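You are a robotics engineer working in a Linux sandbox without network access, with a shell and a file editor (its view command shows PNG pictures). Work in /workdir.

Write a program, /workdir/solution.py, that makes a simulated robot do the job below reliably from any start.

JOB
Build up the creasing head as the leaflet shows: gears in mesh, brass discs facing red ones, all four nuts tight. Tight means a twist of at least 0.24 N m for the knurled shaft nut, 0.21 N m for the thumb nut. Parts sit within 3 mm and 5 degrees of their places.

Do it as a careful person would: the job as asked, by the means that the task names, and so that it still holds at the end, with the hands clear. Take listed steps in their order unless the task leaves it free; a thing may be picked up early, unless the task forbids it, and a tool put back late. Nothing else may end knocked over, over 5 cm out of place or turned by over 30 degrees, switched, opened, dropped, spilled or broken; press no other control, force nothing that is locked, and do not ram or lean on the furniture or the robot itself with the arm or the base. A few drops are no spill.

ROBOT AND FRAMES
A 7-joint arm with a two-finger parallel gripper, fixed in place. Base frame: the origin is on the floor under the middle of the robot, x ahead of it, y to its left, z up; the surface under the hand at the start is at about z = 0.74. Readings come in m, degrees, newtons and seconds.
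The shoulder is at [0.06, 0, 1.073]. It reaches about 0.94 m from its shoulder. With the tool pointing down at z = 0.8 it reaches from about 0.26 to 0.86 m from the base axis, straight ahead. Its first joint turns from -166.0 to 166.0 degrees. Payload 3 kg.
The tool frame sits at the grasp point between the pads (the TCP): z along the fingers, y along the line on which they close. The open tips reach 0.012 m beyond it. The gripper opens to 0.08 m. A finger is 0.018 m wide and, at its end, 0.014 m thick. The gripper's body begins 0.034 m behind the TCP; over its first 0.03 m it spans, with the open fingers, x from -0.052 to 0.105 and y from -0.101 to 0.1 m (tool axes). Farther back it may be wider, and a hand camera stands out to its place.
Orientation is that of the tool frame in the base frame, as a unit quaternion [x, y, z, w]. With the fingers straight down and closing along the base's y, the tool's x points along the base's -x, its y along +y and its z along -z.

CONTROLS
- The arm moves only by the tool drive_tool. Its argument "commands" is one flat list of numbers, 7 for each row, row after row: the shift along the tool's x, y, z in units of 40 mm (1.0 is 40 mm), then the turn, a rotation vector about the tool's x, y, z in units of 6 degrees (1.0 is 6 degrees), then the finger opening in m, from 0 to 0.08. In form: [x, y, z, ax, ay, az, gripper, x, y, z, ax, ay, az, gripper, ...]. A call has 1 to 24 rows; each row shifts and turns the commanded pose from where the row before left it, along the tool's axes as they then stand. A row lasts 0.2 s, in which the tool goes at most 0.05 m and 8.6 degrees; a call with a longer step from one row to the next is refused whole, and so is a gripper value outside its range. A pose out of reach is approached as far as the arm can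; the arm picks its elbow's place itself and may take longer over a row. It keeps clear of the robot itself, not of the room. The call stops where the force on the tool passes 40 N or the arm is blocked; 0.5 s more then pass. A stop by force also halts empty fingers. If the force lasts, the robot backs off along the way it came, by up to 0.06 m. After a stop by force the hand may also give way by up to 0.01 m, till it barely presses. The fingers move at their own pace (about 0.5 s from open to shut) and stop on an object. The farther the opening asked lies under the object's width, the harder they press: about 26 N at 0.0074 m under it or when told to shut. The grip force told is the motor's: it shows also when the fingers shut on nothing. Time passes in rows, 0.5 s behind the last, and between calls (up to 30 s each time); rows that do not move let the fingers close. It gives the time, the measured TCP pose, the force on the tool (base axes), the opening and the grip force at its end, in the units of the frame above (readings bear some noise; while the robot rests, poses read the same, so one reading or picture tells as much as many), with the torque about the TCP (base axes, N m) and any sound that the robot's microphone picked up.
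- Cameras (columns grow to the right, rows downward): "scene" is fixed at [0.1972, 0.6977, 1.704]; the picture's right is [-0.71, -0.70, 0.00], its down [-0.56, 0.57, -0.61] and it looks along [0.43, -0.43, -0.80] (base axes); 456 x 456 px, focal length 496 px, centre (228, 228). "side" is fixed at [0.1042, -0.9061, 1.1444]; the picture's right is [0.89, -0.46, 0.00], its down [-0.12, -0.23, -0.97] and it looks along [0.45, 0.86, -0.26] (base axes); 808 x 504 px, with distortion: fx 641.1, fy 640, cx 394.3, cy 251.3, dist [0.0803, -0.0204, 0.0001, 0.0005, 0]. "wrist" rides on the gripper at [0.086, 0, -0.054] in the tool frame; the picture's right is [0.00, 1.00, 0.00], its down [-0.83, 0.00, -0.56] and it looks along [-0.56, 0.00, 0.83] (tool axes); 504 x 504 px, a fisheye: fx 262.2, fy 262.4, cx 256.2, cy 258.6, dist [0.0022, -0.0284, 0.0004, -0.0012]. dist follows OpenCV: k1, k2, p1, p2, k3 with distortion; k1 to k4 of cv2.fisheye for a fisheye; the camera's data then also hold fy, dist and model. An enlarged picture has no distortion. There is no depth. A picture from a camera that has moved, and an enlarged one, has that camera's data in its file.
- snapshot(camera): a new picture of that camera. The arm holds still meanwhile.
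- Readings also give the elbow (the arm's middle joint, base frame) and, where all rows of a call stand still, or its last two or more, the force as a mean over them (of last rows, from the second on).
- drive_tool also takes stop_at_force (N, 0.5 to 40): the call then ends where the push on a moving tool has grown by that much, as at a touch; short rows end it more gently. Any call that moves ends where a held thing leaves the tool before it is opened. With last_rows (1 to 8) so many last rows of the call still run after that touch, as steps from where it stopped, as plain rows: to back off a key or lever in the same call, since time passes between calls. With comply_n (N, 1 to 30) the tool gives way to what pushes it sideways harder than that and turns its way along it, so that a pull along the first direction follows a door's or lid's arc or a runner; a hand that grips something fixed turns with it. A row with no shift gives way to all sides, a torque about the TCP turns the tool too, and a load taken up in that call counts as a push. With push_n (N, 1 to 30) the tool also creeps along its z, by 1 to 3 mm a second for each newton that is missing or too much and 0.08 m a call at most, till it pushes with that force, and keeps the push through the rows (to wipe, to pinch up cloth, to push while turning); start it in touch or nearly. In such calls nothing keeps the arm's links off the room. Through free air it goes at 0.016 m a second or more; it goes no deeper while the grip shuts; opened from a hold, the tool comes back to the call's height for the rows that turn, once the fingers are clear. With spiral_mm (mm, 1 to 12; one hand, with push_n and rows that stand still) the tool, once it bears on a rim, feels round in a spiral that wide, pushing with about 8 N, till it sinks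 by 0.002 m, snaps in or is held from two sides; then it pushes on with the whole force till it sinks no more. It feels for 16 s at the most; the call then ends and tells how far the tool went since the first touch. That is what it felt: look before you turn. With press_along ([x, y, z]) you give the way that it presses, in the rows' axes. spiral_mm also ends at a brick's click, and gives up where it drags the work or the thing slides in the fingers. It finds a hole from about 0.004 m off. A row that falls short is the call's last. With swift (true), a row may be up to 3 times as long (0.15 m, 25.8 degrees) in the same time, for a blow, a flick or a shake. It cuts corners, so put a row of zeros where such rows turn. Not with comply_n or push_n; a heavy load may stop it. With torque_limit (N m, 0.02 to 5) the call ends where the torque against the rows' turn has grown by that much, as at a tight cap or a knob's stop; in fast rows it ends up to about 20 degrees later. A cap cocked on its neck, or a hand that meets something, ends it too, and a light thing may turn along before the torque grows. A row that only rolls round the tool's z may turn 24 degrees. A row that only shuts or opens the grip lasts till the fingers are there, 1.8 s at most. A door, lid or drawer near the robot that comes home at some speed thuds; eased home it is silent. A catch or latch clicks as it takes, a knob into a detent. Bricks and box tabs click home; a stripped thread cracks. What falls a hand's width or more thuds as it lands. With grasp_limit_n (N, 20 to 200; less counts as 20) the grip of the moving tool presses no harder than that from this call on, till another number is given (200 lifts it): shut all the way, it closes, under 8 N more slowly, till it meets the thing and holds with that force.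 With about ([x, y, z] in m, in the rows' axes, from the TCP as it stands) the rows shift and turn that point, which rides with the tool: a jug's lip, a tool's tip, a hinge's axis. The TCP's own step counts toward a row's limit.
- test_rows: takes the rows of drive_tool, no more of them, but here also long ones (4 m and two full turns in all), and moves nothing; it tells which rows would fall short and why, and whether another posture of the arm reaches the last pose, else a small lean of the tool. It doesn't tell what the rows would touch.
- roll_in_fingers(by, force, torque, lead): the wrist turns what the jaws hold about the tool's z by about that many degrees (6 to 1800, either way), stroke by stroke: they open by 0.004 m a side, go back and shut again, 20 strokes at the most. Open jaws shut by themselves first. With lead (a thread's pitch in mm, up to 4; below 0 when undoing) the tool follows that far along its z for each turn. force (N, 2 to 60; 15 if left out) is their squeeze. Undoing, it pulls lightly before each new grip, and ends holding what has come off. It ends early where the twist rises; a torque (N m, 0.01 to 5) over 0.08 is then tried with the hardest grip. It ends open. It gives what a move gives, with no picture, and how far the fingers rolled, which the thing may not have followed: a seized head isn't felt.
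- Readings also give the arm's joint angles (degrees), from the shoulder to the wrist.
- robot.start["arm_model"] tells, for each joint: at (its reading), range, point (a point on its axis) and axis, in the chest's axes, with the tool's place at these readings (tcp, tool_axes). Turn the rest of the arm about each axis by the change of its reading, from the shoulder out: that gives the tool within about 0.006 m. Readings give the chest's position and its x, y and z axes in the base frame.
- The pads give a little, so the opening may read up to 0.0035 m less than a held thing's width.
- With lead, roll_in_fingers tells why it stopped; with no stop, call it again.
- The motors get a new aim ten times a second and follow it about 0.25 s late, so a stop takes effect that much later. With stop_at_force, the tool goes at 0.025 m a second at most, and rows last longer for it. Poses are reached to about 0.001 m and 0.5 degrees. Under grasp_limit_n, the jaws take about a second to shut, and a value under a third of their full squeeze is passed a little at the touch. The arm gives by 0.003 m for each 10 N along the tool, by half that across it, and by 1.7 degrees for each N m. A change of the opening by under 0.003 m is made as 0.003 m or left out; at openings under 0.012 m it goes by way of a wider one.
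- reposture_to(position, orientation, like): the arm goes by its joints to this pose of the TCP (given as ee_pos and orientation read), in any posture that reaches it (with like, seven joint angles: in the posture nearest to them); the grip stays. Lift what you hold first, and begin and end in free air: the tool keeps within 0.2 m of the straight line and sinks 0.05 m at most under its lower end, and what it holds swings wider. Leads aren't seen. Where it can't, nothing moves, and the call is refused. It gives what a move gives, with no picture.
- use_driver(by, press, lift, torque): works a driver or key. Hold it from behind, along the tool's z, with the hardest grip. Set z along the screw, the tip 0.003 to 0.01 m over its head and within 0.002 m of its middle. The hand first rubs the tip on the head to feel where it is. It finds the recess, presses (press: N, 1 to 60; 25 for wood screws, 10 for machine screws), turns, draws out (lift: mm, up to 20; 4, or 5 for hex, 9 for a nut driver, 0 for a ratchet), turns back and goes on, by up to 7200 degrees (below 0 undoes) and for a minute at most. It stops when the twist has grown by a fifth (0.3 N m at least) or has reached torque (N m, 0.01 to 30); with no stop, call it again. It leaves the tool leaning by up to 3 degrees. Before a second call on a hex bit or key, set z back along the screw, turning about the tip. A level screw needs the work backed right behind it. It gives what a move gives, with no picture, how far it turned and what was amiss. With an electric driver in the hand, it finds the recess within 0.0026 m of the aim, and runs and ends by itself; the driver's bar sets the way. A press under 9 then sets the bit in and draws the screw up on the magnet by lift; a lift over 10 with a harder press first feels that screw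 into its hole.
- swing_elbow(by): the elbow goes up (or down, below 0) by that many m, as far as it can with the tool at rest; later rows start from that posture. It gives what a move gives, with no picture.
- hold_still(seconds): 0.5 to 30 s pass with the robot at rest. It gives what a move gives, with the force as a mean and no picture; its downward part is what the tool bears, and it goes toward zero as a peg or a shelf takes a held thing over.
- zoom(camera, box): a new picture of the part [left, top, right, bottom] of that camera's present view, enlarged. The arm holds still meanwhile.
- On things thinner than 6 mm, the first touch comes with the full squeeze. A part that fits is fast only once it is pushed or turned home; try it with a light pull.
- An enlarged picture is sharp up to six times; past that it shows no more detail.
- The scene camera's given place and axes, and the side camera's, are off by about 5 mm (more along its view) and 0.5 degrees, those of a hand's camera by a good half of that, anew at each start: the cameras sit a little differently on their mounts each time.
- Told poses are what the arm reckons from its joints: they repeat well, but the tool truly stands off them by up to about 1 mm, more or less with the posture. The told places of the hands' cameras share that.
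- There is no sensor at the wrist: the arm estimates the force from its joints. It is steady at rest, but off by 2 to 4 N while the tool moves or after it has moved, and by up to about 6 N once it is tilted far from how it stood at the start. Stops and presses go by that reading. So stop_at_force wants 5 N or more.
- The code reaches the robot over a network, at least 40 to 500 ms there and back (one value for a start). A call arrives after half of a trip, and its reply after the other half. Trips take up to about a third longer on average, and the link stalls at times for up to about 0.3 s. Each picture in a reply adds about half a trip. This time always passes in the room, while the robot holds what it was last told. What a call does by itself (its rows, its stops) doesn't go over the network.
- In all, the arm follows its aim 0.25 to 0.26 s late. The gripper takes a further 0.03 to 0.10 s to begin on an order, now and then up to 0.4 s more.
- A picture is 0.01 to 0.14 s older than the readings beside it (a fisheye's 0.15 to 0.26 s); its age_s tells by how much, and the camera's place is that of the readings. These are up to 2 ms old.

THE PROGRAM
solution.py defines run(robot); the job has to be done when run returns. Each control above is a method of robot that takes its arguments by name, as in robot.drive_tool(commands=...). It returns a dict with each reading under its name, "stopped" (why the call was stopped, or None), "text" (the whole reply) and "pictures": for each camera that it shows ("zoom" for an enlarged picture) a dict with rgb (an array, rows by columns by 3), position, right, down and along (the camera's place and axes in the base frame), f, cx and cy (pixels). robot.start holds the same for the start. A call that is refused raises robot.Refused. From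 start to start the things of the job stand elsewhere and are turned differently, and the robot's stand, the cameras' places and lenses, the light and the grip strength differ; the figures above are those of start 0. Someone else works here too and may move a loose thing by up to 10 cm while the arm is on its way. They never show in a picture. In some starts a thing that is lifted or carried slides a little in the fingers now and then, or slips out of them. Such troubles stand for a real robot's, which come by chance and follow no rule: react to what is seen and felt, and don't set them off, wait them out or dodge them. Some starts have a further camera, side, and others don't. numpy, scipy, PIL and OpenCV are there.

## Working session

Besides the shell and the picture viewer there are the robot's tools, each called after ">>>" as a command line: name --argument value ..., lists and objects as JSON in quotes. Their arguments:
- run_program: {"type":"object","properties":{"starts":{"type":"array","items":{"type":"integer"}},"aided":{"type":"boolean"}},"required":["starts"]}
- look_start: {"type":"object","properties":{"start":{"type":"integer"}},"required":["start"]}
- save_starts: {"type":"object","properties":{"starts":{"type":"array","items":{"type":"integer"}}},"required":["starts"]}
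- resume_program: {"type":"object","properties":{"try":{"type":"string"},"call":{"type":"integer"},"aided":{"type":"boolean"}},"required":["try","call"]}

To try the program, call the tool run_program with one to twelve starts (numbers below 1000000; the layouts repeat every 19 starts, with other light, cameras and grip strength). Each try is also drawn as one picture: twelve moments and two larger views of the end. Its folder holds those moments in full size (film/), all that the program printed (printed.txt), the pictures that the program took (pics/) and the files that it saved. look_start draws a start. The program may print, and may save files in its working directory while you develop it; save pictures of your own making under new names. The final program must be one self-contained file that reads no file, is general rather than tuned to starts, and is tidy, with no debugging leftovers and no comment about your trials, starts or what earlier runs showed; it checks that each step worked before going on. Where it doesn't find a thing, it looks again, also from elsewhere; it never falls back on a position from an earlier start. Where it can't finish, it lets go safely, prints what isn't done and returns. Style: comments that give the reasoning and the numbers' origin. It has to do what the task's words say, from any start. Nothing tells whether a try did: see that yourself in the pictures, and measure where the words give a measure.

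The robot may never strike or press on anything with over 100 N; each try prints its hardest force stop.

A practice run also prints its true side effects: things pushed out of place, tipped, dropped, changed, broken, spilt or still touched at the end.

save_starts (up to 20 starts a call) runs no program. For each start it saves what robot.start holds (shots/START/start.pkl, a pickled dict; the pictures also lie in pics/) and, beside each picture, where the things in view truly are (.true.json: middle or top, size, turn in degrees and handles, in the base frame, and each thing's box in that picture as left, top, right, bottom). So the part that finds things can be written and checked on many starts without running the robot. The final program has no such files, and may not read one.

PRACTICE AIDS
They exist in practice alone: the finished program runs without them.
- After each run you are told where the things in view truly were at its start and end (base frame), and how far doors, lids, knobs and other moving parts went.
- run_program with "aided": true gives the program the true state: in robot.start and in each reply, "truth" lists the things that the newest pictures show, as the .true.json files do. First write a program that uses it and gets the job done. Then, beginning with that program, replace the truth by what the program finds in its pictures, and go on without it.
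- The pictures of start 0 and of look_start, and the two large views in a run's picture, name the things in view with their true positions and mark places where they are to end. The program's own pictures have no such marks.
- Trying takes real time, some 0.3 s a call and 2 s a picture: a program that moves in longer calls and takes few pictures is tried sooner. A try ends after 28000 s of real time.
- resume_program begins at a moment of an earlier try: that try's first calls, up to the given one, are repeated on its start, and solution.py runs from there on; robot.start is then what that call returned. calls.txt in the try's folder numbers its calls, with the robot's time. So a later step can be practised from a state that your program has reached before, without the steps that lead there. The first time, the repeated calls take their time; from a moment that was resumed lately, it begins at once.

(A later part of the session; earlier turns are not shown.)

>>> run_program --starts '[155,146,157,158,159,160,161,162,163,164,165,166]' --aided false

```text
start 155: the program ran to its end; ended at 1472 s after 974 calls; force stops 0; side effects: none; picture: runs/046_start155/film.png
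truly, at the start (base frame, m): drive gear middle [0.538, 0.327, 0.746], turned -125.0 degrees; short blue spacer middle [0.867, -0.227, 0.746], turned 5.0 degrees; brass creasing disc middle [0.711, 0.327, 0.747], turned -129.0 degrees; long yellow spacer middle [0.594, -0.087, 0.754], turned 65.0 degrees; brass creasing disc middle [0.552, 0.226, 0.747], turned -8.0 degrees; medium green spacer middle [0.623, -0.303, 0.75], turned -132.0 degrees; brass creasing disc middle [0.502, 0.547, 0.747], turned 66.0 degrees; drive gear middle [0.545, 0.462, 0.746], turned 26.0 degrees; short blue spacer middle [0.551, 0.136, 0.746], turned 34.0 degrees; red grooved disc middle [0.56, 0.057, 0.747], turned -174.0 degrees; long yellow spacer middle [0.746, 0.072, 0.754], turned -163.0 degrees; red grooved disc middle [0.839, 0.078, 0.747], turned -73.0 degrees; medium green spacer middle [0.646, 0.596, 0.75], turned -78.0 degrees; red grooved disc middle [0.416, -0.116, 0.747], turned -6.0 degrees; bridge bar middle [0.451, 0.037, 0.746], turned 79.0 degrees; knurled shaft nut middle [0.657, -0.17, 0.747], turned 110.0 degrees
truly, at the end (base frame, m): drive gear middle [0.66, 0.125, 0.766], turned -55.0 degrees; short blue spacer middle [0.66, 0.175, 0.778], turned -50.0 degrees; brass creasing disc middle [0.66, 0.175, 0.867], turned -134.0 degrees; long yellow spacer middle [0.66, 0.125, 0.812], turned 76.0 degrees; brass creasing disc middle [0.66, 0.175, 0.791], turned -48.0 degrees; medium green spacer middle [0.66, 0.125, 0.85], turned -129.0 degrees; brass creasing disc middle [0.66, 0.175, 0.833], turned 65.0 degrees; drive gear middle [0.66, 0.175, 0.766], turned 26.0 degrees; short blue spacer middle [0.66, 0.125, 0.778], turned 70.0 degrees; red grooved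 disc middle [0.66, 0.125, 0.791], turned -148.0 degrees; long yellow spacer middle [0.66, 0.175, 0.812], turned 143.0 degrees; red grooved disc middle [0.66, 0.125, 0.833], turned -80.0 degrees; medium green spacer middle [0.66, 0.175, 0.85], turned -82.0 degrees; red grooved disc middle [0.66, 0.125, 0.867], turned -14.0 degrees; bridge bar middle [0.66, 0.15, 0.905], turned 90.0 degrees; knurled shaft nut middle [0.66, 0.125, 0.881], turned 120.0 degrees
Trying again: the drive gear slipped out of the fingers.
Trying again: the red disc slipped out of the fingers.
Trying again: the long yellow spacer slipped out of the fingers.
done 25 sim 1472s real 2033s

start 146: the program ran to its end; ended at 1346 s after 922 calls; force stops 0; side effects: none; picture: runs/046_start146/film.png
truly, at the start (base frame, m): drive gear middle [0.415, 0.547, 0.746], turned -10.0 degrees; short blue spacer middle [0.488, -0.074, 0.746], turned -151.0 degrees; brass creasing disc middle [0.43, 0.078, 0.747], turned 150.0 degrees; long yellow spacer middle [0.892, 0.087, 0.754], turned -156.0 degrees; brass creasing disc middle [0.57, 0.467, 0.747], turned 79.0 degrees; medium green spacer middle [0.36, -0.189, 0.75], turned 13.0 degrees; brass creasing disc middle [0.528, 0.372, 0.747], turned 55.0 degrees; drive gear middle [0.715, 0.336, 0.746], turned -77.0 degrees; short blue spacer middle [0.777, 0.11, 0.746], turned 173.0 degrees; red grooved disc middle [0.801, 0.027, 0.747], turned 88.0 degrees; long yellow spacer middle [0.621, 0.321, 0.754], turned 148.0 degrees; red grooved disc middle [0.632, -0.05, 0.747], turned 117.0 degrees; medium green spacer middle [0.789, 0.468, 0.75], turned -2.0 degrees; red grooved disc middle [0.816, -0.116, 0.747], turned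 -178.0 degrees; bridge bar middle [0.544, 0.102, 0.746], turned -86.0 degrees; knurled shaft nut middle [0.712, -0.013, 0.747], turned -140.0 degrees
truly, at the end (base frame, m): drive gear middle [0.66, 0.125, 0.766], turned -11.0 degrees; short blue spacer middle [0.66, 0.125, 0.778], turned -154.0 degrees; brass creasing disc middle [0.66, 0.175, 0.791], turned 145.0 degrees; long yellow spacer middle [0.66, 0.175, 0.812], turned -150.0 degrees; brass creasing disc middle [0.66, 0.175, 0.867], turned 68.0 degrees; medium green spacer middle [0.66, 0.125, 0.85], turned 3.0 degrees; brass creasing disc middle [0.66, 0.175, 0.833], turned 48.0 degrees; drive gear middle [0.66, 0.175, 0.766], turned -72.0 degrees; short blue spacer middle [0.66, 0.175, 0.778], turned 164.0 degrees; red grooved disc middle [0.66, 0.125, 0.833], turned 80.0 degrees; long yellow spacer middle [0.66, 0.125, 0.812], turned 144.0 degrees; red grooved disc middle [0.66, 0.125, 0.791], turned 112.0 degrees; medium green spacer middle [0.66, 0.175, 0.85], turned 33.0 degrees; red grooved disc middle [0.66, 0.125, 0.867], turned 171.0 degrees; bridge bar middle [0.66, 0.149, 0.905], turned 90.0 degrees; knurled shaft nut middle [0.66, 0.175, 0.881], turned -115.0 degrees
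done 25 sim 1346s real 1854s

start 157: the program ran to its end; ended at 1573 s after 922 calls; force stops 0; side effects: none; picture: runs/046_start157/film.png
truly, at the start (base frame, m): drive gear middle [0.496, 0.221, 0.746], turned -43.0 degrees; short blue spacer middle [0.613, -0.272, 0.746], turned -51.0 degrees; brass creasing disc middle [0.729, 0.385, 0.747], turned 44.0 degrees; long yellow spacer middle [0.474, 0.133, 0.754], turned 111.0 degrees; brass creasing disc middle [0.621, 0.453, 0.747], turned 81.0 degrees; medium green spacer middle [0.498, 0.053, 0.75], turned 121.0 degrees; brass creasing disc middle [0.524, 0.507, 0.747], turned -155.0 degrees; drive gear middle [0.638, 0.26, 0.746], turned -83.0 degrees; short blue spacer middle [0.747, -0.034, 0.746], turned 87.0 degrees; red grooved disc middle [0.717, -0.271, 0.747], turned 138.0 degrees; long yellow spacer middle [0.797, 0.195, 0.754], turned -75.0 degrees; red grooved disc middle [0.557, -0.39, 0.747], turned 143.0 degrees; medium green spacer middle [0.715, 0.488, 0.75], turned -176.0 degrees; red grooved disc middle [0.659, -0.126, 0.747], turned 12.0 degrees; bridge bar middle [0.639, 0.093, 0.746], turned -93.0 degrees; knurled shaft nut middle [0.895, -0.208, 0.747], turned -88.0 degrees
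truly, at the end (base frame, m): drive gear middle [0.71, 0.125, 0.766], turned -35.0 degrees; short blue spacer middle [0.71, 0.075, 0.778], turned -47.0 degrees; brass creasing disc middle [0.71, 0.125, 0.791], turned 44.0 degrees; long yellow spacer middle [0.71, 0.075, 0.812], turned 114.0 degrees; brass creasing disc middle [0.71, 0.125, 0.833], turned 69.0 degrees; medium green spacer middle [0.71, 0.075, 0.85], turned 118.0 degrees; brass creasing disc middle [0.71, 0.125, 0.867], turned -167.0 degrees; drive gear middle [0.71, 0.075, 0.766], turned -84.0 degrees; short blue spacer middle [0.71, 0.125, 0.778], turned 50.0 degrees; red grooved disc middle [0.71, 0.075, 0.833], turned 135.0 degrees; long yellow spacer middle [0.71, 0.125, 0.812], turned -84.0 degrees; red grooved disc middle [0.71, 0.075, 0.867], turned 132.0 degrees; medium green spacer middle [0.71, 0.125, 0.85], turned 175.0 degrees; red grooved disc middle [0.71, 0.075, 0.791], turned 2.0 degrees; bridge bar middle [0.71, 0.1, 0.905], turned 90.0 degrees; knurled shaft nut middle [0.71, 0.125, 0.881], turned -73.0 degrees
Trying again: the fingers did not get round the short blue spacer.
done 25 sim 1573s real 2149s

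start 158: the program ran to its end; ended at 1784 s after 1077 calls; force stops 0; side effects: none; picture: runs/046_start158/film.png
truly, at the start (base frame, m): drive gear middle [0.503, -0.004, 0.746], turned 13.0 degrees; short blue spacer middle [0.474, -0.124, 0.746], turned -159.0 degrees; brass creasing disc middle [0.673, 0.223, 0.747], turned 17.0 degrees; long yellow spacer middle [0.459, -0.334, 0.754], turned -140.0 degrees; brass creasing disc middle [0.641, 0.494, 0.747], turned 45.0 degrees; medium green spacer middle [0.857, -0.103, 0.75], turned 138.0 degrees; brass creasing disc middle [0.618, 0.35, 0.747], turned 84.0 degrees; drive gear middle [0.559, 0.184, 0.746], turned -102.0 degrees; short blue spacer middle [0.797, -0.1, 0.746], turned 118.0 degrees; red grooved disc middle [0.801, -0.028, 0.747], turned 91.0 degrees; long yellow spacer middle [0.815, 0.426, 0.754], turned -178.0 degrees; red grooved disc middle [0.705, -0.27, 0.747], turned 88.0 degrees; medium green spacer middle [0.777, 0.144, 0.75], turned -136.0 degrees; red grooved disc middle [0.594, -0.409, 0.747], turned -153.0 degrees; bridge bar middle [0.604, 0.024, 0.746], turned -81.0 degrees; knurled shaft nut middle [0.647, -0.175, 0.747], turned -38.0 degrees
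truly, at the end (base frame, m): drive gear middle [0.71, -0.025, 0.766], turned -14.0 degrees; short blue spacer middle [0.71, -0.025, 0.778], turned -164.0 degrees; brass creasing disc middle [0.71, 0.025, 0.791], turned 22.0 degrees; long yellow spacer middle [0.71, 0.025, 0.812], turned -141.0 degrees; brass creasing disc middle [0.71, 0.025, 0.867], turned 42.0 degrees; medium green spacer middle [0.71, -0.025, 0.85], turned 138.0 degrees; brass creasing disc middle [0.71, 0.025, 0.833], turned -1.0 degrees; drive gear middle [0.71, 0.025, 0.766], turned -88.0 degrees; short blue spacer middle [0.71, 0.025, 0.778], turned 121.0 degrees; red grooved disc middle [0.71, -0.025, 0.867], turned 84.0 degrees; long yellow spacer middle [0.71, -0.025, 0.812], turned 171.0 degrees; red grooved disc middle [0.71, -0.025, 0.791], turned 85.0 degrees; medium green spacer middle [0.71, 0.025, 0.85], turned -3.0 degrees; red grooved disc middle [0.71, -0.025, 0.833], turned -160.0 degrees; bridge bar middle [0.711, 0.0, 0.905], turned -90.0 degrees; knurled shaft nut middle [0.71, -0.025, 0.881], turned -11.0 degrees
Trying again: the drive gear is no longer where it was seen.
Trying again: the drive gear slipped out of the fingers.
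Trying again: the brass disc slipped out of the fingers.
Trying again: the medium green spacer slipped out of the fingers.
Trying again: the arm's way was not free.
Trying again: the shaft nut slipped out of the fingers.
Trying again: the shaft nut slipped out of the fingers.
Trying again: the shaft nut slipped out of the fingers.
done 25 sim 1784s real 2502s

start 159: the program ran to its end; ended at 1299 s after 899 calls; force stops 1, the hardest at 40 N; side effects: none; picture: runs/046_start159/film.png
truly, at the start (base frame, m): drive gear middle [0.519, 0.346, 0.746], turned -38.0 degrees; short blue spacer middle [0.704, -0.283, 0.746], turned 88.0 degrees; brass creasing disc middle [0.746, 0.251, 0.747], turned 36.0 degrees; long yellow spacer middle [0.768, 0.185, 0.754], turned 2.0 degrees; brass creasing disc middle [0.551, 0.465, 0.747], turned -136.0 degrees; medium green spacer middle [0.425, -0.177, 0.75], turned -126.0 degrees; brass creasing disc middle [0.573, 0.197, 0.747], turned -35.0 degrees; drive gear middle [0.729, 0.541, 0.746], turned 158.0 degrees; short blue spacer middle [0.696, -0.126, 0.746], turned -81.0 degrees; red grooved disc middle [0.547, -0.145, 0.747], turned 59.0 degrees; long yellow spacer middle [0.745, 0.341, 0.754], turned 93.0 degrees; red grooved disc middle [0.571, -0.228, 0.747], turned 41.0 degrees; medium green spacer middle [0.679, 0.282, 0.75], turned -113.0 degrees; red grooved disc middle [0.815, -0.206, 0.747], turned -71.0 degrees; bridge bar middle [0.489, -0.03, 0.746], turned -29.0 degrees; knurled shaft nut middle [0.749, -0.124, 0.747], turned 82.0 degrees
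truly, at the end (base frame, m): drive gear middle [0.66, 0.025, 0.766], turned -37.0 degrees; short blue spacer middle [0.66, 0.025, 0.778], turned 93.0 degrees; brass creasing disc middle [0.66, 0.075, 0.833], turned 32.0 degrees; long yellow spacer middle [0.66, 0.075, 0.812], turned 2.0 degrees; brass creasing disc middle [0.66, 0.075, 0.867], turned -145.0 degrees; medium green spacer middle [0.66, 0.075, 0.85], turned -135.0 degrees; brass creasing disc middle [0.66, 0.075, 0.791], turned -35.0 degrees; drive gear middle [0.66, 0.075, 0.766], turned 80.0 degrees; short blue spacer middle [0.66, 0.075, 0.778], turned -94.0 degrees; red grooved disc middle [0.66, 0.025, 0.791], turned 63.0 degrees; long yellow spacer middle [0.66, 0.025, 0.812], turned 99.0 degrees; red grooved disc middle [0.66, 0.025, 0.833], turned 38.0 degrees; medium green spacer middle [0.66, 0.025, 0.85], turned -115.0 degrees; red grooved disc middle [0.66, 0.025, 0.867], turned -75.0 degrees; bridge bar middle [0.66, 0.05, 0.905], turned 90.0 degrees; knurled shaft nut middle [0.66, 0.075, 0.881], turned 115.0 degrees
Trying again: the drive gear is no longer where it was seen.
done 25 sim 1299s real 1802s

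start 160: the program ran to its end; ended at 1402 s after 913 calls; force stops 0; side effects: none; picture: runs/046_start160/film.png
truly, at the start (base frame, m): drive gear middle [0.824, 0.151, 0.746], turned -37.0 degrees; short blue spacer middle [0.55, -0.235, 0.746], turned -11.0 degrees; brass creasing disc middle [0.623, 0.472, 0.747], turned -93.0 degrees; long yellow spacer middle [0.675, -0.238, 0.754], turned 111.0 degrees; brass creasing disc middle [0.357, 0.31, 0.747], turned 102.0 degrees; medium green spacer middle [0.586, 0.128, 0.75], turned 134.0 degrees; brass creasing disc middle [0.41, 0.544, 0.747], turned 121.0 degrees; drive gear middle [0.571, 0.374, 0.746], turned -138.0 degrees; short blue spacer middle [0.916, -0.012, 0.746], turned 88.0 degrees; red grooved disc middle [0.556, -0.344, 0.747], turned 150.0 degrees; long yellow spacer middle [0.772, 0.275, 0.754], turned 168.0 degrees; red grooved disc middle [0.475, -0.218, 0.747], turned 34.0 degrees; medium green spacer middle [0.746, 0.518, 0.75], turned 140.0 degrees; red grooved disc middle [0.704, -0.108, 0.747], turned 30.0 degrees; bridge bar middle [0.49, 0.04, 0.746], turned 83.0 degrees; knurled shaft nut middle [0.631, -0.07, 0.747], turned 79.0 degrees
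truly, at the end (base frame, m): drive gear middle [0.66, 0.175, 0.766], turned -31.0 degrees; short blue spacer middle [0.66, 0.124, 0.778], turned -14.0 degrees; brass creasing disc middle [0.66, 0.175, 0.833], turned -99.0 degrees; long yellow spacer middle [0.66, 0.125, 0.812], turned 95.0 degrees; brass creasing disc middle [0.66, 0.175, 0.791], turned 91.0 degrees; medium green spacer middle [0.66, 0.175, 0.85], turned 127.0 degrees; brass creasing disc middle [0.66, 0.175, 0.867], turned 112.0 degrees; drive gear middle [0.66, 0.125, 0.766], turned -142.0 degrees; short blue spacer middle [0.66, 0.175, 0.778], turned 89.0 degrees; red grooved disc middle [0.66, 0.125, 0.867], turned 138.0 degrees; long yellow spacer middle [0.66, 0.175, 0.812], turned 162.0 degrees; red grooved disc middle [0.66, 0.125, 0.833], turned 24.0 degrees; medium green spacer middle [0.66, 0.125, 0.85], turned 111.0 degrees; red grooved disc middle [0.66, 0.125, 0.791], turned 26.0 degrees; bridge bar middle [0.66, 0.149, 0.905], turned 90.0 degrees; knurled shaft nut middle [0.66, 0.175, 0.881], turned 103.0 degrees
done 25 sim 1402s real 1973s

start 161: the program ran to its end; ended at 1407 s after 914 calls; force stops 0; side effects: none; picture: runs/046_start161/film.png
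truly, at the start (base frame, m): drive gear middle [0.39, 0.315, 0.746], turned 41.0 degrees; short blue spacer middle [0.549, -0.097, 0.746], turned 70.0 degrees; brass creasing disc middle [0.774, 0.471, 0.747], turned 150.0 degrees; long yellow spacer middle [0.591, 0.018, 0.754], turned 153.0 degrees; brass creasing disc middle [0.662, 0.419, 0.747], turned -57.0 degrees; medium green spacer middle [0.655, -0.09, 0.75], turned 147.0 degrees; brass creasing disc middle [0.57, 0.524, 0.747], turned -175.0 degrees; drive gear middle [0.814, 0.238, 0.746], turned -47.0 degrees; short blue spacer middle [0.861, -0.225, 0.746], turned -74.0 degrees; red grooved disc middle [0.663, -0.342, 0.747], turned -143.0 degrees; long yellow spacer middle [0.519, 0.322, 0.754], turned -109.0 degrees; red grooved disc middle [0.534, -0.21, 0.747], turned 87.0 degrees; medium green spacer middle [0.788, 0.15, 0.75], turned -21.0 degrees; red grooved disc middle [0.759, -0.089, 0.747], turned -116.0 degrees; bridge bar middle [0.509, 0.097, 0.746], turned -172.0 degrees; knurled shaft nut middle [0.854, -0.053, 0.747], turned -114.0 degrees
truly, at the end (base frame, m): drive gear middle [0.71, 0.075, 0.766], turned 52.0 degrees; short blue spacer middle [0.71, 0.075, 0.778], turned 71.0 degrees; brass creasing disc middle [0.71, 0.125, 0.867], turned 143.0 degrees; long yellow spacer middle [0.71, 0.075, 0.812], turned 138.0 degrees; brass creasing disc middle [0.71, 0.125, 0.791], turned -58.0 degrees; medium green spacer middle [0.71, 0.075, 0.85], turned 129.0 degrees; brass creasing disc middle [0.71, 0.125, 0.833], turned -178.0 degrees; drive gear middle [0.71, 0.125, 0.766], turned -43.0 degrees; short blue spacer middle [0.71, 0.125, 0.778], turned -119.0 degrees; red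 grooved disc middle [0.71, 0.075, 0.833], turned -158.0 degrees; long yellow spacer middle [0.71, 0.125, 0.812], turned -114.0 degrees; red grooved disc middle [0.71, 0.075, 0.791], turned 80.0 degrees; medium green spacer middle [0.71, 0.125, 0.85], turned -15.0 degrees; red grooved disc middle [0.71, 0.075, 0.867], turned -126.0 degrees; bridge bar middle [0.71, 0.099, 0.905], turned -90.0 degrees; knurled shaft nut middle [0.71, 0.125, 0.881], turned -91.0 degrees
done 25 sim 1407s real 1897s

start 162: the program ran to its end; ended at 1430 s after 898 calls; force stops 0; side effects: none; picture: runs/046_start162/film.png
truly, at the start (base frame, m): drive gear middle [0.713, 0.367, 0.746], turned 153.0 degrees; short blue spacer middle [0.561, -0.289, 0.746], turned 105.0 degrees; brass creasing disc middle [0.637, 0.088, 0.747], turned -82.0 degrees; long yellow spacer middle [0.722, -0.251, 0.754], turned -134.0 degrees; brass creasing disc middle [0.431, 0.166, 0.747], turned -43.0 degrees; medium green spacer middle [0.573, -0.346, 0.75], turned -14.0 degrees; brass creasing disc middle [0.822, 0.102, 0.747], turned -145.0 degrees; drive gear middle [0.6, -0.113, 0.746], turned 64.0 degrees; short blue spacer middle [0.746, -0.512, 0.746], turned -76.0 degrees; red grooved disc middle [0.657, -0.394, 0.747], turned -111.0 degrees; long yellow spacer middle [0.747, 0.144, 0.754], turned 64.0 degrees; red grooved disc middle [0.854, -0.162, 0.747], turned 67.0 degrees; medium green spacer middle [0.842, 0.361, 0.75], turned 10.0 degrees; red grooved disc middle [0.64, -0.25, 0.747], turned -18.0 degrees; bridge bar middle [0.498, -0.133, 0.746], turned 84.0 degrees; knurled shaft nut middle [0.82, -0.25, 0.747], turned -94.0 degrees
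truly, at the end (base frame, m): drive gear middle [0.71, -0.076, 0.766], turned 148.0 degrees; short blue spacer middle [0.71, -0.125, 0.778], turned 92.0 degrees; brass creasing disc middle [0.71, -0.075, 0.791], turned -82.0 degrees; long yellow spacer middle [0.71, -0.075, 0.812], turned -133.0 degrees; brass creasing disc middle [0.71, -0.075, 0.867], turned -56.0 degrees; medium green spacer middle [0.71, -0.125, 0.85], turned -23.0 degrees; brass creasing disc middle [0.71, -0.075, 0.833], turned -156.0 degrees; drive gear middle [0.71, -0.125, 0.766], turned 111.0 degrees; short blue spacer middle [0.71, -0.075, 0.778], turned -101.0 degrees; red grooved disc middle [0.71, -0.125, 0.833], turned -118.0 degrees; long yellow spacer middle [0.71, -0.125, 0.812], turned 61.0 degrees; red grooved disc middle [0.71, -0.125, 0.867], turned 59.0 degrees; medium green spacer middle [0.71, -0.075, 0.85], turned -5.0 degrees; red grooved disc middle [0.71, -0.125, 0.791], turned -27.0 degrees; bridge bar middle [0.71, -0.1, 0.905], turned -90.0 degrees; knurled shaft nut middle [0.71, -0.075, 0.881], turned -68.0 degrees
Trying again: the long yellow spacer is no longer where it was seen.
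done 25 sim 1430s real 2021s

start 163: the program ran to its end; ended at 1365 s after 831 calls; force stops 0; side effects: none; picture: runs/046_start163/film.png
truly, at the start (base frame, m): drive gear middle [0.539, 0.107, 0.746], turned 174.0 degrees; short blue spacer middle [0.766, -0.5, 0.746], turned -10.0 degrees; brass creasing disc middle [0.777, 0.399, 0.747], turned 28.0 degrees; long yellow spacer middle [0.652, -0.205, 0.754], turned 126.0 degrees; brass creasing disc middle [0.755, 0.268, 0.747], turned -87.0 degrees; medium green spacer middle [0.577, -0.354, 0.75], turned 87.0 degrees; brass creasing disc middle [0.621, 0.381, 0.747], turned -152.0 degrees; drive gear middle [0.423, -0.019, 0.746], turned -121.0 degrees; short blue spacer middle [0.69, -0.456, 0.746], turned -31.0 degrees; red grooved disc middle [0.783, -0.015, 0.747], turned -127.0 degrees; long yellow spacer middle [0.584, -0.001, 0.754], turned 151.0 degrees; red grooved disc middle [0.767, -0.121, 0.747], turned -18.0 degrees; medium green spacer middle [0.785, 0.122, 0.75], turned 145.0 degrees; red grooved disc middle [0.421, -0.392, 0.747], turned 165.0 degrees; bridge bar middle [0.517, -0.156, 0.746], turned 94.0 degrees; knurled shaft nut middle [0.444, -0.223, 0.747], turned 147.0 degrees
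truly, at the end (base frame, m): drive gear middle [0.66, -0.025, 0.766], turned 176.0 degrees; short blue spacer middle [0.66, -0.025, 0.778], turned -12.0 degrees; brass creasing disc middle [0.66, -0.025, 0.867], turned 29.0 degrees; long yellow spacer middle [0.66, -0.025, 0.812], turned 160.0 degrees; brass creasing disc middle [0.66, -0.025, 0.791], turned -90.0 degrees; medium green spacer middle [0.66, -0.025, 0.85], turned 90.0 degrees; brass creasing disc middle [0.66, -0.025, 0.833], turned -150.0 degrees; drive gear middle [0.66, -0.075, 0.766], turned -96.0 degrees; short blue spacer middle [0.66, -0.075, 0.778], turned -40.0 degrees; red grooved disc middle [0.66, -0.075, 0.833], turned -125.0 degrees; long yellow spacer middle [0.66, -0.075, 0.812], turned -151.0 degrees; red grooved disc middle [0.66, -0.075, 0.867], turned -29.0 degrees; medium green spacer middle [0.66, -0.075, 0.85], turned -173.0 degrees; red grooved disc middle [0.66, -0.075, 0.791], turned 164.0 degrees; bridge bar middle [0.517, -0.156, 0.746], turned 94.0 degrees; knurled shaft nut middle [0.66, -0.075, 0.881], turned 155.0 degrees
Trying again: the brass disc slipped out of the fingers.
Trying again: the brass disc slipped out of the fingers.
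Trying again: the shaft nut did not go over the tip.
Trying again: the shaft nut did not go over the tip.
Trying again: the shaft nut did not go over the tip.
Trying again: the shaft nut did not go over the tip.
Trying again: the shaft nut did not go over the tip.
Trying again: the shaft nut did not go over the tip.
Trying again: the shaft nut did not go over the tip.
Trying again: the shaft nut slipped out of the fingers.
Trying again: the shaft nut slipped out of the fingers.
Trying again: the shaft nut did not go over the tip.
Trying again: the shaft nut did not go over the tip.
Trying again: the shaft nut did not go over the tip.
Trying again: the shaft nut did not go over the tip.
Trying again: the shaft nut did not go over the tip.
Trying again: the arm's way was not free.
Trying again: the shaft nut did not go over the tip.
Trying again: the shaft nut did not go over the tip.
STUCK 18 too many attempts went wrong
done 18 sim 1365s real 1875s

start 164: the program ran to its end; ended at 1424 s after 872 calls; force stops 0; side effects: none; picture: runs/046_start164/film.png
truly, at the start (base frame, m): drive gear middle [0.76, 0.364, 0.746], turned -88.0 degrees; short blue spacer middle [0.568, -0.082, 0.746], turned -54.0 degrees; brass creasing disc middle [0.387, 0.539, 0.747], turned 119.0 degrees; long yellow spacer middle [0.891, 0.014, 0.754], turned 132.0 degrees; brass creasing disc middle [0.507, 0.489, 0.747], turned -107.0 degrees; medium green spacer middle [0.684, -0.01, 0.75], turned -76.0 degrees; brass creasing disc middle [0.568, 0.243, 0.747], turned -111.0 degrees; drive gear middle [0.77, 0.237, 0.746], turned 67.0 degrees; short blue spacer middle [0.776, -0.003, 0.746], turned -168.0 degrees; red grooved disc middle [0.366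, -0.142, 0.747], turned -62.0 degrees; long yellow spacer middle [0.781, 0.136, 0.754], turned 47.0 degrees; red grooved disc middle [0.685, -0.131, 0.747], turned -141.0 degrees; medium green spacer middle [0.509, 0.354, 0.75], turned -73.0 degrees; red grooved disc middle [0.816, -0.189, 0.747], turned 2.0 degrees; bridge bar middle [0.495, 0.073, 0.746], turned 43.0 degrees; knurled shaft nut middle [0.595, -0.32, 0.747], turned -139.0 degrees
truly, at the end (base frame, m): drive gear middle [0.66, 0.125, 0.766], turned -79.0 degrees; short blue spacer middle [0.66, 0.125, 0.778], turned -54.0 degrees; brass creasing disc middle [0.66, 0.175, 0.867], turned 112.0 degrees; long yellow spacer middle [0.66, 0.174, 0.812], turned 136.0 degrees; brass creasing disc middle [0.66, 0.175, 0.833], turned -113.0 degrees; medium green spacer middle [0.66, 0.125, 0.85], turned -84.0 degrees; brass creasing disc middle [0.66, 0.175, 0.791], turned -48.0 degrees; drive gear middle [0.66, 0.175, 0.766], turned 68.0 degrees; short blue spacer middle [0.66, 0.175, 0.778], turned -170.0 degrees; red grooved disc middle [0.66, 0.124, 0.833], turned -65.0 degrees; long yellow spacer middle [0.66, 0.125, 0.812], turned 41.0 degrees; red grooved disc middle [0.66, 0.125, 0.791], turned -145.0 degrees; medium green spacer middle [0.66, 0.175, 0.85], turned -80.0 degrees; red grooved disc middle [0.66, 0.125, 0.867], turned -4.0 degrees; bridge bar middle [0.661, 0.15, 0.905], turned 90.0 degrees; knurled shaft nut middle [0.66, 0.175, 0.881], turned -110.0 degrees
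Trying again: the drive gear is no longer where it was seen.
done 25 sim 1424s real 1892s

start 165: the program ran to its end; ended at 1449 s after 931 calls; force stops 0; side effects: none; picture: runs/046_start165/film.png
truly, at the start (base frame, m): drive gear middle [0.415, 0.547, 0.746], turned -10.0 degrees; short blue spacer middle [0.488, -0.074, 0.746], turned -151.0 degrees; brass creasing disc middle [0.43, 0.078, 0.747], turned 150.0 degrees; long yellow spacer middle [0.891, 0.087, 0.754], turned -156.0 degrees; brass creasing disc middle [0.57, 0.467, 0.747], turned 79.0 degrees; medium green spacer middle [0.36, -0.189, 0.75], turned 13.0 degrees; brass creasing disc middle [0.528, 0.372, 0.747], turned 55.0 degrees; drive gear middle [0.715, 0.336, 0.746], turned -77.0 degrees; short blue spacer middle [0.777, 0.11, 0.746], turned 173.0 degrees; red grooved disc middle [0.801, 0.027, 0.747], turned 88.0 degrees; long yellow spacer middle [0.621, 0.321, 0.754], turned 148.0 degrees; red grooved disc middle [0.632, -0.05, 0.747], turned 117.0 degrees; medium green spacer middle [0.789, 0.469, 0.75], turned -2.0 degrees; red grooved disc middle [0.816, -0.116, 0.747], turned -178.0 degrees; bridge bar middle [0.544, 0.102, 0.746], turned -86.0 degrees; knurled shaft nut middle [0.712, -0.013, 0.747], turned -140.0 degrees
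truly, at the end (base frame, m): drive gear middle [0.66, 0.175, 0.766], turned -7.0 degrees; short blue spacer middle [0.66, 0.125, 0.778], turned -154.0 degrees; brass creasing disc middle [0.66, 0.175, 0.791], turned 148.0 degrees; long yellow spacer middle [0.66, 0.175, 0.812], turned -173.0 degrees; brass creasing disc middle [0.66, 0.175, 0.867], turned 69.0 degrees; medium green spacer middle [0.66, 0.125, 0.85], turned 0.0 degrees; brass creasing disc middle [0.66, 0.175, 0.833], turned 55.0 degrees; drive gear middle [0.66, 0.125, 0.766], turned -76.0 degrees; short blue spacer middle [0.66, 0.175, 0.778], turned 160.0 degrees; red grooved disc middle [0.66, 0.125, 0.833], turned 74.0 degrees; long yellow spacer middle [0.66, 0.125, 0.812], turned 131.0 degrees; red grooved disc middle [0.66, 0.125, 0.791], turned 119.0 degrees; medium green spacer middle [0.66, 0.175, 0.85], turned -44.0 degrees; red grooved disc middle [0.66, 0.125, 0.867], turned 170.0 degrees; bridge bar middle [0.66, 0.151, 0.905], turned -90.0 degrees; knurled shaft nut middle [0.66, 0.175, 0.881], turned -114.0 degrees
Trying again: the short blue spacer is no longer where it was seen.
done 25 sim 1449s real 2035s

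start 166: the program ran to its end; ended at 1600 s after 944 calls; force stops 0; side effects: none; picture: runs/046_start166/film.png
truly, at the start (base frame, m): drive gear middle [0.585, 0.331, 0.746], turned 103.0 degrees; short blue spacer middle [0.428, -0.017, 0.746], turned -178.0 degrees; brass creasing disc middle [0.751, 0.093, 0.747], turned -128.0 degrees; long yellow spacer middle [0.9, -0.163, 0.754], turned 28.0 degrees; brass creasing disc middle [0.752, 0.386, 0.747], turned 116.0 degrees; medium green spacer middle [0.586, -0.194, 0.75], turned 49.0 degrees; brass creasing disc middle [0.608, 0.486, 0.747], turned -155.0 degrees; drive gear middle [0.44, 0.436, 0.746], turned -172.0 degrees; short blue spacer middle [0.53, -0.271, 0.746], turned 63.0 degrees; red grooved disc middle [0.755, -0.254, 0.747], turned 179.0 degrees; long yellow spacer middle [0.774, 0.482, 0.754], turned 80.0 degrees; red grooved disc middle [0.387, 0.119, 0.747], turned -115.0 degrees; medium green spacer middle [0.663, 0.351, 0.75], turned -100.0 degrees; red grooved disc middle [0.427, -0.102, 0.747], turned 71.0 degrees; bridge bar middle [0.419, 0.314, 0.746], turned 12.0 degrees; knurled shaft nut middle [0.549, 0.094, 0.747], turned -94.0 degrees
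truly, at the end (base frame, m): drive gear middle [0.66, 0.125, 0.766], turned 123.0 degrees; short blue spacer middle [0.66, 0.125, 0.778], turned -170.0 degrees; brass creasing disc middle [0.66, 0.175, 0.867], turned -134.0 degrees; long yellow spacer middle [0.66, 0.125, 0.812], turned 22.0 degrees; brass creasing disc middle [0.66, 0.175, 0.791], turned 112.0 degrees; medium green spacer middle [0.66, 0.175, 0.85], turned 44.0 degrees; brass creasing disc middle [0.66, 0.175, 0.833], turned -161.0 degrees; drive gear middle [0.66, 0.175, 0.766], turned -170.0 degrees; short blue spacer middle [0.66, 0.175, 0.778], turned 45.0 degrees; red grooved disc middle [0.66, 0.125, 0.867], turned 164.0 degrees; long yellow spacer middle [0.66, 0.175, 0.812], turned 62.0 degrees; red grooved disc middle [0.66, 0.125, 0.791], turned -105.0 degrees; medium green spacer middle [0.66, 0.125, 0.85], turned -86.0 degrees; red grooved disc middle [0.66, 0.125, 0.833], turned 65.0 degrees; bridge bar middle [0.66, 0.15, 0.905], turned 90.0 degrees; knurled shaft nut middle [0.66, 0.125, 0.881], turned -27.0 degrees
Trying again: the drive gear is no longer where it was seen.
Trying again: the red disc slipped out of the fingers.
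done 25 sim 1600s real 2207s
```

```bash
cd /workdir; cp final_045.py solution.py; awk '/== 16/{f=1} f' runs/046_start163/log.txt | cut -c1-170 | head -90
```

```text
[321 602s] == 16 start the shaft nut by the red label
[321 602s] choose shaft nut at [-218.4, -174.4] doubt 1.1 yaw 90 tilt 0 op 50 lift 0 aside 0 swing 0 room 5.0
[324 608s]    hover shaft nut share 0.65 [0.1, -3.2, 0.1] [-0.0, -0.0]
[327 615s] draw_in z 0.016 reach 0.444
[327 615s] take width 0.0331 grip 41.0 z 0.7556 F [-0.9, 0.5, 2.4] swivel -10
[327 615s] get_at shaft nut yaw 90 tilt 0 op 50 lift 0 aside 0 swing 0 room 5.0
[330 620s]    inspect shaft nut share 0.72 [-0.4, 0.5, 1.0] [0.2, 0.0]
[346 644s] PRINT Trying again: the shaft nut did not go over the tip.
[349 646s]    inspect shaft nut share 0.74 [-0.3, 0.5, 1.0] [-0.2, 0.0]
[367 677s] PRINT Trying again: the shaft nut did not go over the tip.
[370 680s]    inspect shaft nut share 0.70 [-0.3, 0.5, 1.0] [-0.3, 0.0]
[385 702s] PRINT Trying again: the shaft nut did not go over the tip.
[388 704s]    inspect shaft nut share 0.73 [-0.3, 0.5, 1.1] [-0.8, 0.0]
[405 729s] PRINT Trying again: the shaft nut did not go over the tip.
[408 731s]    inspect shaft nut share 0.71 [-0.1, 0.5, 1.0] [-1.1, 0.0]
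[423 753s] PRINT Trying again: the shaft nut did not go over the tip.
[426 755s]    inspect shaft nut share 0.72 [-0.1, 0.5, 1.0] [-1.2, 0.0]
[445 787s] PRINT Trying again: the shaft nut did not go over the tip.
[448 789s]    inspect shaft nut share 0.72 [-0.1, 0.5, 1.1] [-1.2, 0.0]
[463 811s] PRINT Trying again: the shaft nut did not go over the tip.
[466 813s]    inspect shaft nut share 0.72 [0.1, 0.4, 1.1] [-1.8, 0.0]
[476 832s] let_go z 0.8994 yaw 40.0
[476 832s] start_nut underside 0.1442
[476 832s] == 17 tighten the shaft nut by the red label
[586 996s] run_down z 0.8903 yaw 106 underside 0.1335
[623 1031s] tighten 0.51 yaw 41
[626 1034s]    behold shaft nut share 0.71 [0.3, 0.6, 0.2] [0.0, 0.0]
[626 1034s] == 18 start the shaft nut by the yellow label
[626 1034s] choose shaft nut at [-125.7, 304.0] doubt 2.1 yaw 90 tilt 0 op 50 lift 0 aside 0 swing 0 room 5.0
[629 1040s]    hover shaft nut share 0.66 [0.4, -2.8, 0.1] [0.0, -0.0]
[632 1047s] draw_in z 0.016 reach 0.540
[632 1047s] take width 0.0331 grip 41.1 z 0.7554 F [-0.7, 1.1, 1.4] swivel -3
[632 1047s] get_at shaft nut yaw 90 tilt 0 op 50 lift 0 aside 0 swing 0 room 5.0
[633 1048s] PRINT Trying again: the shaft nut slipped out of the fingers.
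[637 1053s] search shaft nut 1 True
[637 1053s] choose shaft nut at [-127.8, 307.8] doubt 2.1 yaw 90 tilt 0 op 50 lift 0 aside 0 swing 0 room 5.0
[640 1059s]    hover shaft nut share 0.66 [0.4, -2.7, 0.1] [0.0, -0.0]
[643 1066s] draw_in z 0.016 reach 0.538
[643 1066s] take width 0.0331 grip 41.7 z 0.7561 F [0.1, 0.9, 2.1] swivel -2
[643 1066s] get_at shaft nut yaw 90 tilt 0 op 50 lift 0 aside 0 swing 0 room 5.0
[644 1068s] PRINT Trying again: the shaft nut slipped out of the fingers.
[648 1072s] search shaft nut 1 True
[648 1072s] choose shaft nut at [-239.4, 330.1] doubt 2.1 yaw 90 tilt 0 op 50 lift 0 aside 0 swing 0 room 5.0
[651 1078s]    hover shaft nut share 0.66 [0.1, -2.2, 0.1] [-0.0, -0.0]
[654 1085s] draw_in z 0.016 reach 0.457
[654 1085s] take width 0.0328 grip 40.9 z 0.756 F [-0.2, -0.5, 2.1] swivel -0
[654 1085s] get_at shaft nut yaw 90 tilt 0 op 50 lift 0 aside 0 swing 0 room 5.0
[657 1089s]    inspect shaft nut share 0.74 [-0.6, 0.5, 1.1] [0.1, 0.0]
[673 1115s] PRINT Trying again: the shaft nut did not go over the tip.
[676 1118s]    inspect shaft nut share 0.72 [-0.6, 0.5, 1.1] [0.1, 0.0]
[693 1146s] PRINT Trying again: the shaft nut did not go over the tip.
[696 1148s]    inspect shaft nut share 0.76 [-0.8, 0.4, -5.5] [-0.0, 0.0]
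[715 1179s] PRINT Trying again: the shaft nut did not go over the tip.
[718 1181s]    inspect shaft nut share 0.78 [-0.6, 0.4, -5.5] [-0.7, 0.0]
[736 1212s] PRINT Trying again: the shaft nut did not go over the tip.
[739 1214s]    inspect shaft nut share 0.78 [-0.5, 0.5, -5.5] [-1.0, 0.0]
[755 1241s] PRINT Trying again: the shaft nut did not go over the tip.
[758 1243s]    inspect shaft nut share 0.78 [-0.4, 0.4, -5.5] [-1.3, 0.0]
[773 1271s] set_down [-145.0, 305.0] z 0.7624
[775 1275s] PRINT Trying again: the arm's way was not free.
[777 1276s] choose shaft nut at [-146.3, 305.8] doubt 1.9 yaw 90 tilt 0 op 50 lift 0 aside 0 swing 0 room 5.0
[782 1284s]    hover shaft nut share 0.68 [-0.6, -3.2, 0.1] [-0.0, -0.0]
[785 1291s] draw_in z 0.016 reach 0.520
[785 1291s] take width 0.0331 grip 40.5 z 0.7559 F [-1.2, 0.6, 1.9] swivel -6
[785 1291s] get_at shaft nut yaw 90 tilt 0 op 50 lift 0 aside 0 swing 0 room 5.0
[788 1295s]    inspect shaft nut share 0.71 [-0.2, 0.5, 1.1] [0.2, -0.0]
[804 1320s] PRINT Trying again: the shaft nut did not go over the tip.
[807 1322s]    inspect shaft nut share 0.74 [-0.1, 0.5, 1.1] [-0.4, -0.0]
[823 1348s] PRINT Trying again: the shaft nut did not go over the tip.
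[824 1349s] PRINT STUCK 18 too many attempts went wrong
[829 1359s] set_down [-145.0, 65.0] z 0.7549
```

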